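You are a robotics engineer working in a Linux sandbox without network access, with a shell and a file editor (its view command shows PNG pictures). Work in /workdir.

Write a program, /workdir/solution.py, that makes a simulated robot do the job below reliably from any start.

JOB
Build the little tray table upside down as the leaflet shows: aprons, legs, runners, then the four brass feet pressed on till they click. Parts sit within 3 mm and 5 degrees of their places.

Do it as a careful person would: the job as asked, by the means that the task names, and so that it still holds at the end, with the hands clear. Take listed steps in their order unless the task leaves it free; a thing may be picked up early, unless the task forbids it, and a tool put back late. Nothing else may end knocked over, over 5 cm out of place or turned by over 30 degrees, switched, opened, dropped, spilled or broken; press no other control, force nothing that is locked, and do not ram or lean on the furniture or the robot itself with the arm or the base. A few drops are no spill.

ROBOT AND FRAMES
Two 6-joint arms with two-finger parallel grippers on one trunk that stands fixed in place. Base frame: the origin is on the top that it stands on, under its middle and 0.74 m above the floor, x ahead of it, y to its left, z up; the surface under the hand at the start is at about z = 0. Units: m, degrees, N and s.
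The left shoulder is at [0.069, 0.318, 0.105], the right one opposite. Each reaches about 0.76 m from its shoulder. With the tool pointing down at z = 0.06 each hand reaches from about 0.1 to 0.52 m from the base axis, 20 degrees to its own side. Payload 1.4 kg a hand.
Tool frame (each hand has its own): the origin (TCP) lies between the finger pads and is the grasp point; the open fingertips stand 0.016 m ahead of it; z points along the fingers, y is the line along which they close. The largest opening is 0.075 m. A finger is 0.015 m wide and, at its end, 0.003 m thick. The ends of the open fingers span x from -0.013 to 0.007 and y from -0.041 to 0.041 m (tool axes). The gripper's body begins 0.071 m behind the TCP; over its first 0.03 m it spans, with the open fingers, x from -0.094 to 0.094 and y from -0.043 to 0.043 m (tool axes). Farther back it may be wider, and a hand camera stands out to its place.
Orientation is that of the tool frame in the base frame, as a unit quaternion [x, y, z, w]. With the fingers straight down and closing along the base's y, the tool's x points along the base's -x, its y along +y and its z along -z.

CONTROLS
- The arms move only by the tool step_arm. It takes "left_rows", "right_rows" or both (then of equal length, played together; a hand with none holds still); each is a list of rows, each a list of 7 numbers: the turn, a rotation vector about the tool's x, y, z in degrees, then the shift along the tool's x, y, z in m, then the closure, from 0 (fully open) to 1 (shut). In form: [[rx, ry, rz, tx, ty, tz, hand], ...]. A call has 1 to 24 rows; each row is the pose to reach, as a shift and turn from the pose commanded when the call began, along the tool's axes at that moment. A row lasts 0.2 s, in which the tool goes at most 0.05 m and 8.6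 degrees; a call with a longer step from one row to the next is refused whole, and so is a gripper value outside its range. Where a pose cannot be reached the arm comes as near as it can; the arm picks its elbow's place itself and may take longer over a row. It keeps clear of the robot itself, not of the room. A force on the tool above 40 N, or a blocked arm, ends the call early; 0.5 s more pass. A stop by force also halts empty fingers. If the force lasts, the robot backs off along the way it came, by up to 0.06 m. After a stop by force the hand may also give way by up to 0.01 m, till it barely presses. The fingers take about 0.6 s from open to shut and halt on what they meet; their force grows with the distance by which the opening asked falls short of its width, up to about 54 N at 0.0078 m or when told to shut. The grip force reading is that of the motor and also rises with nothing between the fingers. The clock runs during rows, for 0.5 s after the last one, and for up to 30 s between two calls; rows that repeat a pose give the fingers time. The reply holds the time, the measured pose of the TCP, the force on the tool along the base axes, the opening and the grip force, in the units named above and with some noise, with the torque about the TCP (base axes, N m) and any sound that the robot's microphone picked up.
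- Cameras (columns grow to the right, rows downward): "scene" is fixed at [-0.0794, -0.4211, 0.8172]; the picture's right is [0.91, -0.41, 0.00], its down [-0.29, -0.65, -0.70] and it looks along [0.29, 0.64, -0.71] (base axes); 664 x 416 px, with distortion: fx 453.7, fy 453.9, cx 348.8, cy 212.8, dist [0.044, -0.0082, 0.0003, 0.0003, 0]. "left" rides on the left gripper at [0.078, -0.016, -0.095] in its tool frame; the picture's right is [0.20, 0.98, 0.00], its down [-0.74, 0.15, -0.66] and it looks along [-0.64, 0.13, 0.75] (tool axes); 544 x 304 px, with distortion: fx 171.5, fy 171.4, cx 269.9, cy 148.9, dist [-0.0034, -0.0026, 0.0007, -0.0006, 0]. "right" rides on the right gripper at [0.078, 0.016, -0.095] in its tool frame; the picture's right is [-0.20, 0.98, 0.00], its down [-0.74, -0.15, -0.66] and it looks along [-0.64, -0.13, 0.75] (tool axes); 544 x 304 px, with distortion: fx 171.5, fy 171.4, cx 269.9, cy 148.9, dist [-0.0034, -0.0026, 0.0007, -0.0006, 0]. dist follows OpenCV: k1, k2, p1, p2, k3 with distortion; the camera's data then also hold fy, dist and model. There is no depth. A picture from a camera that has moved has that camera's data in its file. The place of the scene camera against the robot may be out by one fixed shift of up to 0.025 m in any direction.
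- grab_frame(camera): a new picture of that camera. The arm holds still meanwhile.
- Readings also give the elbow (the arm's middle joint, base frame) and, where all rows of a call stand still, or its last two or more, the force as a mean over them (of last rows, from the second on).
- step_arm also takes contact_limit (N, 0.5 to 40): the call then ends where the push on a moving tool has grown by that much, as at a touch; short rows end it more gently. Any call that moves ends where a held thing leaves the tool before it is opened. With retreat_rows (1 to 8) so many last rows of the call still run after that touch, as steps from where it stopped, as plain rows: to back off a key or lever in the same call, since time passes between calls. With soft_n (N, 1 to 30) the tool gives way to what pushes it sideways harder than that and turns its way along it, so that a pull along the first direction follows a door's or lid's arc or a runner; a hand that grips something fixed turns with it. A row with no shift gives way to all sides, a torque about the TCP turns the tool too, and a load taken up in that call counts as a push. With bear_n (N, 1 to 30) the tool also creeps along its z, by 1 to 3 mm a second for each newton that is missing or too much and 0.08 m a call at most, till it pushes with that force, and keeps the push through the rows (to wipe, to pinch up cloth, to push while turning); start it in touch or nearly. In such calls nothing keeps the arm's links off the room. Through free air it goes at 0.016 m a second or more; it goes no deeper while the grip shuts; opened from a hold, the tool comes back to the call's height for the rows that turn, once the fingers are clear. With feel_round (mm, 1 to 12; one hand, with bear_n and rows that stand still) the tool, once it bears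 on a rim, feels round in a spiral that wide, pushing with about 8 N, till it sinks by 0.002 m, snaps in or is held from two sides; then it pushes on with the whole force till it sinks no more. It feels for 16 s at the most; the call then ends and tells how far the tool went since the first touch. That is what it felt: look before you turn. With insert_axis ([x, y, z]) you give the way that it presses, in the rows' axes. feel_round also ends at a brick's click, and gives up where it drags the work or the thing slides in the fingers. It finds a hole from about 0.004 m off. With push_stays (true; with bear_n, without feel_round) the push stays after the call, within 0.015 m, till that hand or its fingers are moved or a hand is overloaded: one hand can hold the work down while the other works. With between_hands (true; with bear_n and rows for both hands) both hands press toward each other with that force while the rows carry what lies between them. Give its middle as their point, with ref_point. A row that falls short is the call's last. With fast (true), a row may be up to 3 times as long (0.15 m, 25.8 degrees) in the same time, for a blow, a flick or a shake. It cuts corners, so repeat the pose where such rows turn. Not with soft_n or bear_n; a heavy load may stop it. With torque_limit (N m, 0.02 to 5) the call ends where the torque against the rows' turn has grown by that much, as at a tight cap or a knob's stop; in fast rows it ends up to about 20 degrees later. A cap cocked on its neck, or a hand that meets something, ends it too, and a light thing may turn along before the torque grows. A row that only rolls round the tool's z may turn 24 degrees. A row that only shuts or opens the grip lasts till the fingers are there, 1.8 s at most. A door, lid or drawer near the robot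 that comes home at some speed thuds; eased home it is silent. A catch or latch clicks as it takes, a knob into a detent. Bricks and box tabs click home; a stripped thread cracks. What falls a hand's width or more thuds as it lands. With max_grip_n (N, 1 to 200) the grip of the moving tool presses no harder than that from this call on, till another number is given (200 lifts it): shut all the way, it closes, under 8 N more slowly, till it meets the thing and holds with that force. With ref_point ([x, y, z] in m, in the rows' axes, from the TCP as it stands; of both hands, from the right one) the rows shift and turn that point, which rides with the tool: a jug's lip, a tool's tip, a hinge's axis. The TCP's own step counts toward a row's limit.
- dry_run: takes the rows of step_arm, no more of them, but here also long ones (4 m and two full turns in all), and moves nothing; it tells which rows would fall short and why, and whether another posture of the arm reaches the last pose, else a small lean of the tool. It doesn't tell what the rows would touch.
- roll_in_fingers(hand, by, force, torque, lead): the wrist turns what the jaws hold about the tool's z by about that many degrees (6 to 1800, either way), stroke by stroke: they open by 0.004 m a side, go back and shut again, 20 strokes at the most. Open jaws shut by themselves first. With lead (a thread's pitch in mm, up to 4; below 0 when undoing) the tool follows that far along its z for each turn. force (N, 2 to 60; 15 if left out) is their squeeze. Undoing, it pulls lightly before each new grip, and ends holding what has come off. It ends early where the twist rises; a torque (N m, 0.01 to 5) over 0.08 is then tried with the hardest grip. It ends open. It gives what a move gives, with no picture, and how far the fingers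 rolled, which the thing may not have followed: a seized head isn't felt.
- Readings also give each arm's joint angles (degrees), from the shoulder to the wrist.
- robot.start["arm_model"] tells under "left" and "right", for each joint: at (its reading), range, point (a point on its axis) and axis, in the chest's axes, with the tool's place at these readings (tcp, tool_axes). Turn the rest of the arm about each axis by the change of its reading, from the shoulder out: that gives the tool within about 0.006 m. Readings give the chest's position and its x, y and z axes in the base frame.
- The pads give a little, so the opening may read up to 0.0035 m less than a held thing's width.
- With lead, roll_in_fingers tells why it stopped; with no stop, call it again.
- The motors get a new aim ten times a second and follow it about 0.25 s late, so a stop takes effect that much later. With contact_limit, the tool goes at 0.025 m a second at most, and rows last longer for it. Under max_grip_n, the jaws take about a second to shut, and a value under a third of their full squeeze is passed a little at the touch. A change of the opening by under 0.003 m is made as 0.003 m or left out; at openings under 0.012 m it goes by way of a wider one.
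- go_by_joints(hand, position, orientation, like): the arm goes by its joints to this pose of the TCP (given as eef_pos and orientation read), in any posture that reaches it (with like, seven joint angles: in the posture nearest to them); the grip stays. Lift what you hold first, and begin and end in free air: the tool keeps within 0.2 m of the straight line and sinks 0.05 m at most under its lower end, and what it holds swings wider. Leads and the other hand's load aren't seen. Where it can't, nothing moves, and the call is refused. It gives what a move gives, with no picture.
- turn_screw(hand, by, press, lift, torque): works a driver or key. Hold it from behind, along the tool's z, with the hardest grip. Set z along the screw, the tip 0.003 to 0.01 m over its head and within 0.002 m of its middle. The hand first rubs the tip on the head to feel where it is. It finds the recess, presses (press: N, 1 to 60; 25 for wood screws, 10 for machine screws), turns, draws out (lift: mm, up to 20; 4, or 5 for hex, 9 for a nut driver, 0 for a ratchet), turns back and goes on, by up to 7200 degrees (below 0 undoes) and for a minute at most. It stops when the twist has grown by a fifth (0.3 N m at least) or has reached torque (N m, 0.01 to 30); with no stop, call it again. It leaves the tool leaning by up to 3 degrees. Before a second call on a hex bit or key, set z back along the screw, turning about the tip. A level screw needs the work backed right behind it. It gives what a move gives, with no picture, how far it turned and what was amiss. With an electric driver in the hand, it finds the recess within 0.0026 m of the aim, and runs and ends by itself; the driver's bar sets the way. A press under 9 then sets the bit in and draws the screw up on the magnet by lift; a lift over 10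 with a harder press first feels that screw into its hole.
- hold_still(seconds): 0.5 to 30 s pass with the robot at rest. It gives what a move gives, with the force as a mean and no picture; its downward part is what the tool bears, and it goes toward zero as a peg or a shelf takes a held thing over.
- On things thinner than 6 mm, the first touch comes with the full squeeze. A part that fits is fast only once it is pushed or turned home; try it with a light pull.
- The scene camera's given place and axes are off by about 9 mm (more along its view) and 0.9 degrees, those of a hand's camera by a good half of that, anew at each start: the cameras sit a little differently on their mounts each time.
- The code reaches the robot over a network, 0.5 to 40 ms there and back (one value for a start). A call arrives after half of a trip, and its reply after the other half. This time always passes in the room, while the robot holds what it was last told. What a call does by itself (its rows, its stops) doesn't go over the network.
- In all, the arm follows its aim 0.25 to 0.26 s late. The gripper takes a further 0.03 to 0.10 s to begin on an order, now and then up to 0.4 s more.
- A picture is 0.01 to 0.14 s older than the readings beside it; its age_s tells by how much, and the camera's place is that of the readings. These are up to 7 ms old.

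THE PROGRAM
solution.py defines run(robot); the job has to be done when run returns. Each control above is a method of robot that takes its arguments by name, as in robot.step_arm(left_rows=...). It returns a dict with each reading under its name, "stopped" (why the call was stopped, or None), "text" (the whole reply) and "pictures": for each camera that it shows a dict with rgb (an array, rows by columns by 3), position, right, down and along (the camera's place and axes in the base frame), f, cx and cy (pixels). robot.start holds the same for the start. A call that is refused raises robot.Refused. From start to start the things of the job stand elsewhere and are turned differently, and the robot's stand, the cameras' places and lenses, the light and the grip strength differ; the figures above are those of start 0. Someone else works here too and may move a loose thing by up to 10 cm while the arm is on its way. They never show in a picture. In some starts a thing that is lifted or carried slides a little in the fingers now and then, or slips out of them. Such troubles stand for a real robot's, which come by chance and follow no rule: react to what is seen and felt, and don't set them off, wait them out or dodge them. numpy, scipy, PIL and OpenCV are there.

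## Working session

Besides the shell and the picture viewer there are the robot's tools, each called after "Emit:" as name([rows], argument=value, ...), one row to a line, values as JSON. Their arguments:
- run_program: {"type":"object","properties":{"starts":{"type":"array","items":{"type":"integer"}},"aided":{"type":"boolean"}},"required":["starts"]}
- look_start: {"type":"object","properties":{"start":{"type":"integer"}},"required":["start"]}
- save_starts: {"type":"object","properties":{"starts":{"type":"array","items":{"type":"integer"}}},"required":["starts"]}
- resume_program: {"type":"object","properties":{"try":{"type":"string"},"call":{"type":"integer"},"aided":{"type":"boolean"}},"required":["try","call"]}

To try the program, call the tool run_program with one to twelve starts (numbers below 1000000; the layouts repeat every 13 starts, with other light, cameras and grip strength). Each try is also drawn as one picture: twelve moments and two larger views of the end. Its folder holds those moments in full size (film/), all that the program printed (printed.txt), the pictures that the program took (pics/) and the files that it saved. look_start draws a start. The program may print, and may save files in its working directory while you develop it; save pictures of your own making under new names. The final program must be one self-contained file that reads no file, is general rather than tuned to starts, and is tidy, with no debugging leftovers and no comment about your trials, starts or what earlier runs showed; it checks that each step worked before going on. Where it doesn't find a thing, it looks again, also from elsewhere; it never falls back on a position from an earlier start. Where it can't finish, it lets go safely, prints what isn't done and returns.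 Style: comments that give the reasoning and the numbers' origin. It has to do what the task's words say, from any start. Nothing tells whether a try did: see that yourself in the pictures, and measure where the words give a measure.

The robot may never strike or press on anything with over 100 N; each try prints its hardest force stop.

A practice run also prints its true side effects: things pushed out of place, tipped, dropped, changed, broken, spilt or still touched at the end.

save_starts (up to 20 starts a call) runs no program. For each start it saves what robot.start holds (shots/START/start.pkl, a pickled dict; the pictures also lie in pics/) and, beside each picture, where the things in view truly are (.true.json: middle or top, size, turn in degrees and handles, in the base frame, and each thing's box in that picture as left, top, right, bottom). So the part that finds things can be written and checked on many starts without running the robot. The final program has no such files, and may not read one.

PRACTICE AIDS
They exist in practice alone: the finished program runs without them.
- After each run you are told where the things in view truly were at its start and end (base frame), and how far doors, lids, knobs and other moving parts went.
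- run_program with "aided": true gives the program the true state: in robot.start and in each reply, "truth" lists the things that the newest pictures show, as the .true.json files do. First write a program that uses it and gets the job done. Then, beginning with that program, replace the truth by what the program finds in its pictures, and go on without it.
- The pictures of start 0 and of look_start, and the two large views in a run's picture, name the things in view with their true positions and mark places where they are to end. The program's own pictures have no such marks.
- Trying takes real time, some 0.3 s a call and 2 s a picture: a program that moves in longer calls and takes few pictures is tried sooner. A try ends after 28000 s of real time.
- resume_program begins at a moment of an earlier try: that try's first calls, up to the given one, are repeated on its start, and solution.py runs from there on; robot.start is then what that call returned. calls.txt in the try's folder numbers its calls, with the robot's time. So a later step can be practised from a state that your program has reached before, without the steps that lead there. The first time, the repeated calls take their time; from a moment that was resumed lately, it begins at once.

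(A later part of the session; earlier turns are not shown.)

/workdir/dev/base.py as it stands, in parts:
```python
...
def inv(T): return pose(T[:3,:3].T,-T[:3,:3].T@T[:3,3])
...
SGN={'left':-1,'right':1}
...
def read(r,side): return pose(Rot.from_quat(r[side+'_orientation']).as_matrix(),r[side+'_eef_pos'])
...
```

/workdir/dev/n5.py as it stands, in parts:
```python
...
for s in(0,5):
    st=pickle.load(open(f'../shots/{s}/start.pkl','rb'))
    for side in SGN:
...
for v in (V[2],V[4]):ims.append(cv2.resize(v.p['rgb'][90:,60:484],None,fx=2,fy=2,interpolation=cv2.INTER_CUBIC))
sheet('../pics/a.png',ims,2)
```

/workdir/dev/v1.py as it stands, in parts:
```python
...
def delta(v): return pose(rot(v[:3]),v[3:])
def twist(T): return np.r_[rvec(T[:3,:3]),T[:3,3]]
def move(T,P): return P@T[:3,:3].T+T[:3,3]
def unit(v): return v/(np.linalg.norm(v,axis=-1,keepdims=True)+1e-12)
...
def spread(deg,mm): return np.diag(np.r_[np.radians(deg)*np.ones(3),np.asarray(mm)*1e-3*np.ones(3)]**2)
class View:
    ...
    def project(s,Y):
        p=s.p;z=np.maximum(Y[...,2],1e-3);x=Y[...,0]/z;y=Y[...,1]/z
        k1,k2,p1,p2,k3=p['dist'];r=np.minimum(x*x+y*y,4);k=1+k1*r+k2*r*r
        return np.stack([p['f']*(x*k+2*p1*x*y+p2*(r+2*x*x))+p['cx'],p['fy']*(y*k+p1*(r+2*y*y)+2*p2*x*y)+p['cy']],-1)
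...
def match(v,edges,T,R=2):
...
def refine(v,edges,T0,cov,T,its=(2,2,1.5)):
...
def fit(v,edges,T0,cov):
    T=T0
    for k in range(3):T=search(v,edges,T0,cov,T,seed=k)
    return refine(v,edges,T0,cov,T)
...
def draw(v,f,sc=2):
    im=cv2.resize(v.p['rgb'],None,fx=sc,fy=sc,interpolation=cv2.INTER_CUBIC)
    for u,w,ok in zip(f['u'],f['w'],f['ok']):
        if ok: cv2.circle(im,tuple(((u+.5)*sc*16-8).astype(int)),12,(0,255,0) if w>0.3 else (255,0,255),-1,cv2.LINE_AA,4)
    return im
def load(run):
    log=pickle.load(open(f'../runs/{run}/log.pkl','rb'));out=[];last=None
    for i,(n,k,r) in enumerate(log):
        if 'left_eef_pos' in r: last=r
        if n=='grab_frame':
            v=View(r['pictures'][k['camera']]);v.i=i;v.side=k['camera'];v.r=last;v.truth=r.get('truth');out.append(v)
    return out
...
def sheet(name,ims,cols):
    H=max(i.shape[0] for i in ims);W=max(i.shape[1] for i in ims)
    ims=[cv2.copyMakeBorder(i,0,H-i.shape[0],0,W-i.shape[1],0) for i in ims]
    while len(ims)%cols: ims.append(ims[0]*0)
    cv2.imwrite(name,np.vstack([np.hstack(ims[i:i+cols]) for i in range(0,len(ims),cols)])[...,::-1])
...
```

View /workdir/pics/a.png

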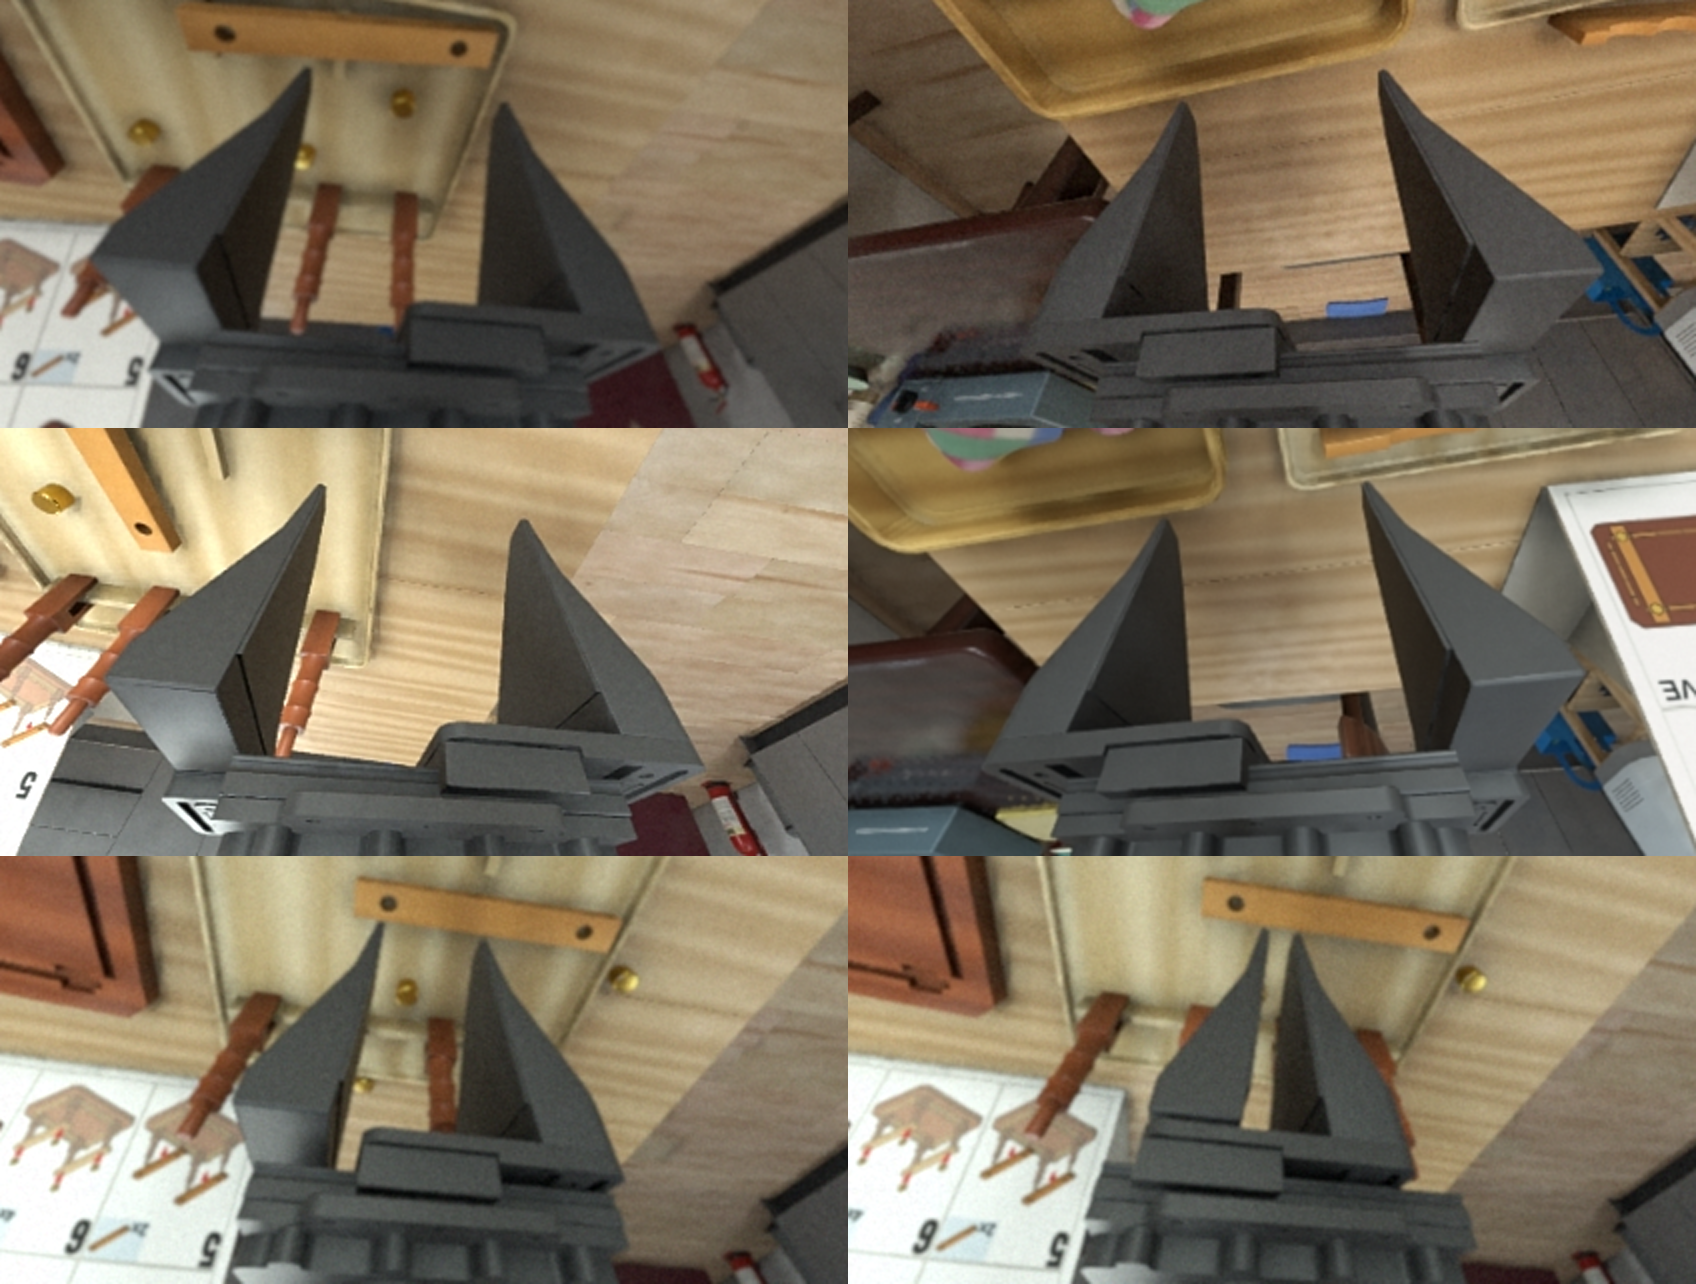

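```bash
cd /workdir/dev; cat > n6.py <<'E'
import v1
from v1 import *
v1.GAMMA=1.5
for run in('005_start1','005_start4','005_start10','004_start2'):
    V=load(run)
    for side in SGN:
        Ms=[inv(read(v.r,side))@v.C for v in V if v.side==side]
        if Ms:
            p=np.array([m[:3,3] for m in Ms]);R=Rot.from_matrix([m[:3,:3] for m in Ms]);print(run,side,len(Ms),p.mean(0)*1e3,p.std(0)*1e3,R.mean().as_euler('ZYX',degrees=True),np.degrees((R.mean().inv()*R).as_rotvec().std(0)))
print(V[0].p['position'],V[0].p['right'],V[0].r['right_eef_pos'],V[0].r['right_orientation'],V[0].r['right_joint angles'])
log=pickle.load(open('../runs/007_start1/log.pkl','rb'))
for i,(n,k,r) in enumerate(log):
    if i>36 and 'left_eef_pos' in r: print(i,r['left_eef_pos'],r['left_joint angles'],r['left_ft_force'],r['left_ft_torque'])
print(open('../runs/007_start1/printed.txt').read())
E
python3 n6.py
```

```text
005_start1 left 67 [ 77.4274 -16.0047 -94.6779] [0.2673 0.2427 0.1667] [ 78.2041   0.0165 -41.0493] [0.0445 0.0463 0.0508]
005_start1 right 16 [ 77.9166  15.7546 -96.0159] [0.3446 0.2654 0.1773] [101.6423   0.0247 -41.0337] [0.0484 0.0597 0.0418]
005_start4 left 16 [ 77.5864 -16.0406 -94.6876] [0.2662 0.1614 0.2277] [ 78.285   -0.0551 -41.0983] [0.0862 0.0427 0.0621]
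005_start4 right 67 [ 77.6481  15.8242 -95.6005] [0.2488 0.2071 0.1762] [101.7116  -0.1203 -41.0621] [0.0584 0.0548 0.0587]
005_start10 left 67 [ 77.8923 -16.5442 -94.7568] [0.2864 0.1878 0.1578] [ 78.2807   0.0811 -40.9982] [0.0505 0.058  0.0582]
005_start10 right 16 [ 77.703   16.476  -95.7675] [0.2042 0.216  0.227 ] [101.7349   0.074  -41.1057] [0.0618 0.0342 0.0518]
004_start2 left 14 [ 78.1727 -15.8913 -94.8405] [0.2909 0.3243 0.1806] [ 78.2618   0.054  -41.1279] [0.0886 0.0595 0.0887]
004_start2 right 25 [ 77.6225  16.4414 -95.8435] [0.4324 0.3212 0.154 ] [101.669   0.042 -41.135] [0.0779 0.0815 0.0654]
[ 0.1697 -0.403   0.2304] [0.5236 0.8511 0.0377] [0.2505, -0.4502, 0.1487] [0.174, 0.981, -0.013, 0.082] [-37.2, -5.3, 0.0, 103.4, 73.0, 87.0, -16.9]
37 [0.2997, 0.1293, 0.0351] [30.6, 15.8, 0.0, 107.4, 56.5, 89.2, 30.8] [1.2, 0.7, 1.0] [0.0, 0.03, -0.01]
38 [0.2991, 0.1302, 0.035] [30.7, 15.9, 0.0, 107.3, 56.9, 89.5, 30.9] [-0.6, 0.1, 0.0] [-0.01, -0.05, 0.02]
39 [0.2995, 0.1299, 0.0349] [30.8, 15.9, 0.0, 107.3, 56.7, 89.7, 30.9] [1.2, 0.6, 1.3] [-0.02, 0.03, -0.03]
41 [0.2995, 0.1298, 0.0348] [30.8, 15.9, 0.0, 107.3, 56.7, 89.7, 30.9] [0.6, -0.1, 1.8] [-0.03, 0.02, 0.04]
42 [0.2996, 0.1302, 0.0347] [30.8, 15.9, 0.0, 107.3, 56.7, 89.7, 30.9] [-0.4, -0.2, 3.6] [-0.02, -0.05, 0.0]
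43 [0.2996, 0.13, 0.0346] [30.8, 15.9, 0.0, 107.3, 56.6, 89.7, 30.9] [2.1, -0.9, 4.9] [-0.01, -0.02, -0.01]
44 [0.2996, 0.13, 0.0345] [30.8, 15.9, 0.0, 107.3, 56.6, 89.7, 30.9] [1.1, -0.8, 6.2] [0.06, -0.02, 0.03]
45 [0.2994, 0.1298, 0.0345] [30.8, 15.9, 0.0, 107.4, 56.6, 89.7, 30.9] [1.7, -0.6, 7.9] [0.04, 0.0, 0.02]
46 [0.2995, 0.1299, 0.0343] [30.8, 15.9, 0.0, 107.4, 56.6, 89.7, 30.9] [1.4, -0.4, 10.2] [0.06, 0.02, 0.0]
47 [0.2995, 0.1299, 0.0342] [30.8, 15.9, 0.0, 107.4, 56.5, 89.7, 30.9] [2.1, -1.5, 11.3] [0.08, 0.03, -0.01]
49 [0.2995, 0.13, 0.0345] [30.8, 15.9, 0.0, 107.4, 56.6, 89.7, 30.9] [3.2, 0.1, 8.7] [0.07, -0.01, 0.01]
50 [0.2994, 0.1298, 0.0347] [30.8, 15.8, 0.0, 107.4, 56.6, 89.7, 30.9] [2.0, -0.8, 4.9] [0.03, 0.04, -0.01]
51 [0.2994, 0.13, 0.0349] [30.8, 15.8, 0.0, 107.4, 56.7, 89.7, 30.9] [0.4, -0.3, 0.7] [0.0, 0.01, -0.05]
52 [0.2986, 0.1305, 0.0354] [30.8, 15.8, 0.0, 107.3, 57.1, 89.7, 30.9] [-0.1, 0.2, -0.1] [-0.02, -0.04, 0.0]
53 [0.2982, 0.1301, 0.037] [30.8, 15.8, 0.0, 107.0, 57.5, 89.7, 31.0] [-0.2, 0.8, -0.8] [-0.05, 0.05, 0.01]
54 [0.3005, 0.1292, 0.0343] [30.8, 15.9, 0.0, 107.4, 56.3, 89.7, 31.0] [2.1, -0.2, 9.6] [0.05, 0.06, 0.02]
55 [0.3005, 0.1292, 0.0343] [30.8, 15.9, 0.0, 107.4, 56.3, 89.7, 31.0] [2.9, -1.3, 9.5] [0.06, 0.08, -0.01]
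56 [0.2986, 0.1306, 0.1078] [30.8, 13.3, 0.0, 93.7, 73.7, 89.8, 30.9] [-0.9, 0.0, -1.3] [-0.03, -0.04, -0.01]
gbj [-0.4  0.6 -2.1] [ 0.1  -0.08 -0.41  0.29  0.11  0.11] [-0.2, -0.2, -1.0] [0.01, 0.0, -0.01] None 5.6
 0.3, 0.4]
right_ft_torque: [0.02, 0.01, -0.01]
right_width: 0.075
right_finger_force: 0.1
right_joint angles: [0.4, 26.6, 0.0, 73.9, 81.3, 89.8, 0.4]
right_elbow: [0.1978, -0.2991, 0.3409]
chest position: [-0.0001, -0.0, 0.1051]
chest axes: [[1.0, -0.0001, 0.0], [0.0001, 1.0, 0.0], [0.0, 0.0, 1.0]]
ramp1 [ 0.9 -1.2  2.1] [-0.03  0.3   0.15  0.17  0.19  0.09] [0.3, -0.5, 0.5] [-0.01, -0.01, -0.03] None 8.2
ramp1 [ 0.2 -1.   1.3] [ 0.03  0.42 -0.2   0.36  0.34  0.03] [1.4, -0.8, 0.8] [0.0, 0.0, 0.01] None 10.9
ramp1 [0.6 0.  2.7] [ 0.15  0.4   0.14 -0.02  0.24  0.26] [1.2, 0.3, 0.4] [-0.01, -0.02, -0.02] None 13.5
ramp1 [ 1.8 -0.9  1.7] [0.16 0.1  0.3  0.17 0.34 0.27] [0.3, -0.2, 0.4] [0.02, -0.04, -0.01] None 16.1
ramp-1 [ 0.5  0.5 -1.3] [ 0.02 -0.29  0.08 -0.05 -0.25 -0.21] [3.3, -1.9, 1.0] [-0.03, 0.09, 0.03] None 18.9
ramp-1 [-2.2  0.6 -2.1] [-0.34 -0.18 -0.3  -0.21 -0.54 -0.34] [2.9, -1.1, -0.2] [0.01, -0.04, -0.02] None 21.6
ramp-1 [-0.2  1.2 -1.9] [ 0.04 -0.11 -0.31  0.15 -0.25  0.04] [0.7, -1.2, 0.8] [0.04, -0.01, 0.02] None 24.2
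ramp-1 [-1.6  1.1 -3.3] [-0.19 -0.36 -0.36 -0.07 -0.48 -0.2 ] [-3.1, 0.7, -1.7] [0.01, -0.01, 0.0] None 26.8
0 0.075 0.0
0.25 0.0559 0.0
0.5 0.0381 0.0
0.75 0.019 0.0
0.87 0.01 0.1
1 0.0 42.0
touch [ -0.3  -0.7 -19.9] [ 0.27 -1.01 -3.45  4.78  0.75  0.04] [1.2, 0.7, 1.0] [0.0, 0.03, -0.01] stopped in row 10 (left hand): the force on the tool changed by as much as was asked; the commanded pose now lies on the row's line, as far along as the tool got 48.0
clock: 48.0
left_eef_pos: [0.2997, 0.1293, 0.0351]
left_orientation: [-0.002, 1.0, -0.007, -0.001]
left_ft_force: [1.2, 0.7, 1.0]
left_ft_torque: [0.0, 0.03, -0.01]
left_width: 0.0
left_finger_force:  6.6, 0.0, 73.9, 81.3, 89.8, 0.4]
right_elbow: [0.1978, -0.2991, 0.3409]
left joints allow a turn about the tool's z of: [160.0, -90.0]
chest position: [-0.0001, -0.0, 0.1051]
chest axes: [[1.0, 0.0, 0.0], [0.0, 1.0, 0.0], [0.0, 0.0, 1.0]]
stopped in row 10 (left hand): the force on the tool changed by as much as was asked; the commanded pose now lies on the row's line, as far along as the tool got
still [-0.6  0.9 -0.1] [-0.06 -0.19  0.18 -0.42 -0.28 -0.06] [-0.6, 0.1, 0.0] [-0.01, -0.05, 0.02] None 49.1
press1 [-0.2  0.6 -0.2] [-0.17 -0.04  0.02 -0.12 -0.45 -0.05] [1.2, 0.6, 1.3] [-0.02, 0.03, -0.03] None 50.0
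press2 [-0.2  0.5 -0.3] [-0.15 -0.14  0.12 -0.21 -0.39 -0.04] [0.6, -0.1, 1.8] [-0.03, 0.02, 0.04] None 50.9
press4 [-0.1  0.9 -0.4] [-0.1  -0.03 -0.04 -0.07 -0.45 -0.1 ] [-0.4, -0.2, 3.6] [-0.02, -0.05, 0.0] None 51.9
press6 [-0.1  0.7 -0.5] [-0.15 -0.06 -0.01 -0.06 -0.45 -0.03] [2.1, -0.9, 4.9] [-0.01, -0.02, -0.01] None 52.8
press8 [-0.1  0.7 -0.6] [-0.15 -0.07 -0.03 -0.04 -0.45 -0.03] [1.1, -0.8, 6.2] [0.06, -0.02, 0.03] None 53.7
press10 [-0.3  0.5 -0.6] [-0.19 -0.06 -0.05 -0.03 -0.45 -0.08] [1.7, -0.6, 7.9] [0.04, 0.0, 0.02] None 54.6
press13 [-0.2  0.6 -0.8] [-0.17 -0.08 -0.07  0.01 -0.45 -0.05] [1.4, -0.4, 10.2] [0.06, 0.02, 0.0] None 55.5
press16 [-0.2  0.6 -0.9] [-0.17 -0.09 -0.08  0.03 -0.45 -0.05] [2.1, -1.5, 11.3] [0.08, 0.03, -0.01] None 56.4
press10 [-0.2  0.7 -0.6] [-0.1  -0.   -0.12  0.04 -0.35  0.01] [3.2, 0.1, 8.7] [0.07, -0.01, 0.01] None 57.3
press5 [-0.3  0.5 -0.4] [-0.14  0.01 -0.08 -0.   -0.35 -0.03] [2.0, -0.8, 4.9] [0.03, 0.04, -0.01] None 58.2
press0 [-0.3  0.7 -0.2] [-0.16 -0.01 -0.01 -0.11 -0.45 -0.05] [0.4, -0.3, 0.7] [0.0, 0.01, -0.05] None 59.2
press-3 [-1.1  1.2  0.3] [-0.12 -0.1   0.17 -0.55 -0.38 -0.  ] [-0.1, 0.2, -0.1] [-0.02, -0.04, 0.0] None 60.1
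press-6 [-1.5  0.8  1.9] [-0.24 -0.1   0.53 -1.07 -0.41 -0.12] [-0.2, 0.8, -0.8] [-0.05, 0.05, 0.01] None 61.0
bear10 [ 0.8 -0.1 -0.8] [-0.19 -0.1  -0.    0.22 -0.47 -0.08] [2.1, -0.2, 9.6] [0.05, 0.06, 0.02] None 63.1
075
right_finger_force: 0.1
right_joint angles: [0.4, 26.6, 0.0, 73.9, 81.3, 89.8, 0.4]
right_elbow: [0.1978, -0.2991, 0.3409]
left joints allow a turn about the tool's z of: [160.0, -90.0]
chest position: [-0.0001, -0.0, 0.1051]
chest axes: [[1.0, 0.0, 0.0001], [0.0, 1.0, 0.0], [-0.0001, 0.0, 1.0]]
still [ 0.8 -0.1 -0.8] [-0.19 -0.1  -0.    0.22 -0.47 -0.08] [2.9, -1.3, 9.5] [0.06, 0.08, -0.01] None 64.2
```

```bash
cd /workdir/dev; cat > n7.py <<'E'
import v1
from v1 import *
v1.GAMMA=1.5
items=[]
for s in range(13):
    st=pickle.load(open(f'../shots/{s}/start.pkl','rb'))
    for side in SGN:
        v=View(st['pictures'][side]);v.mask[:]=False;v.M=inv(read(st,side))@v.C;v.w=st[side+'_width'];v.g=(s,side);items.append(v)
for v in load('007_start1')[:5]:
    v.mask[:]=False;v.M=inv(read(v.r,'left'))@v.C;v.w=v.r['left_width'];v.g=(1,'left');items.append(v)
CN=[9,14,3,10,8]
def make(g,w):
    g=g.reshape(-1,3);out=[]
    segs=[(0,1,1),(1,2,1),(3,4,-1),(4,5,-1),(5,6,-1)]
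    for s in(1,-1):
        for (a,b,o),n in zip(segs,CN):
            A,B=g[a]*[1,s,1]+[0,s*w/2,0],g[b]*[1,s,1]+[0,s*w/2,0];t=(np.arange(n)[:,None]+.5)/n
            out.append((A+(B-A)*t,np.tile(unit(B-A),(n,1)),np.tile([0,s*o,0.],(n,1)),np.tile([1.,0,0] if 0 else [.5,.3,.0],(n,1))))
    E=[np.vstack(c) for c in zip(*out)]
    def edges(eye):return E+[np.arange(len(E[0]))]
    edges.P=E[0];return edges
g=np.array([[.004,.0015,.0145],[.005,.006,-.010],[.005,.021,-.044],[.002,0,.0154],[-.008,0,.0145],[-.025,0,-.012],[-.05,0.002,-.045]]).ravel();g0=g.copy()
F=[fit(v,make(g,v.w),inv(v.M),spread(.5,3)) for v in items];ng=len(g)
for it,R in enumerate((5,4,3,3,2,2,1.5,1.5)):
    groups=sorted({v.g for v in items});n=ng+6*len(groups);H=np.zeros((n,n));b=np.zeros(n);H[:ng,:ng]=np.eye(ng)/.006**2;b[:ng]=(g0-g)/.006**2;med=[]
    if it==0:X={k:twist(v.M@f['T']) for v,f in zip(items,F) for k in[v.g] if v.w>.07}
    for v in items:
        T=inv(v.M)@delta(X[v.g]);u,nn,J,d,w,ok,E=match(v,make(g,v.w),T,R);w=w/(1+(d/(R*.4))**2)**2/.5**2
        G=np.stack([((v.project(move(T,make(g+np.eye(ng)[k]*1e-5,v.w).P))-u)*nn).sum(1)*1e5 for k in range(ng)],1)
        j=ng+6*groups.index(v.g);ix=np.r_[:ng,j:j+6];A=np.c_[G,J];H[np.ix_(ix,ix)]+=(A.T*w)@A;b[ix]+=(A.T*w)@d;med.append(np.median(np.abs(d)))
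    for k in groups:
        j=ng+6*groups.index(k);I=np.linalg.inv(spread(.5,3));H[j:j+6,j:j+6]+=I;b[j:j+6]-=I@X[k]
    x=np.linalg.solve(H,b);g=g+x[:ng]
    for k in groups:j=ng+6*groups.index(k);X[k]=X[k]+x[j:j+6]
    if it in(1,3):
        for v in items[:26]:X[v.g]=twist(v.M@fit(v,make(g,v.w),inv(v.M),spread(.5,3))['T'])
print(np.round(med,2));print(g.reshape(-1,3)*1e3);A=np.array(list(X.values()))*[57.3,57.3,57.3,1e3,1e3,1e3];print(A.mean(0),A.std(0));print(A[:8].round(1))
F=[refine(v,make(g,v.w),inv(v.M),spread(.5,3),inv(v.M)@delta(X[v.g])) for v in items]
sheet('../pics/a.png',[draw(items[i],F[i],3)[300:800,350:1300] for i in(0,1,10,11,28,30)],2)
E
python3 n7.py
```

```text
[0.06 0.05 0.14 0.04 0.04 0.08 0.05 0.07 0.07 0.07 0.04 0.05 0.04 0.06 0.05 0.04 0.04 0.4  0.08 0.07 0.04 0.03 0.06 0.06 0.06 0.06 0.14 0.09 0.08 0.13 0.14]
[[  5.8352   3.0517  14.7787]
 [  5.8697   7.7193 -11.5925]
 [  5.7728  21.2839 -43.8867]
 [  1.9885   0.1019  16.1329]
 [ -5.6482   0.1834  16.0464]
 [-18.3891   0.1239   1.5368]
 [-55.9303   2.7215 -39.5438]]
[ 0.0269  0.0039  0.0637  0.0624 -0.5567  0.193 ] [0.2935 0.2463 0.2372 4.199  3.9181 4.3308]
[[-0.2 -0.2  0.5 -4.8 -4.1 -1.3]
 [-0.3  0.   0.3 -4.8  4.5 -3.5]
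 [-0.7 -0.1 -0.1 -1.7  4.3  2.2]
 [-0.4  0.5  0.3  4.8  1.2  4.8]
 [ 0.3 -0.  -0.3  6.7 -4.6 -2.1]
 [ 0.1 -0.1  0.2 -2.   6.7  3.1]
 [ 0.1 -0.6  0.2 -6.5 -4.4  9.3]
 [-0.1 -0.4  0.2  2.8  0.4 -2.7]]
```

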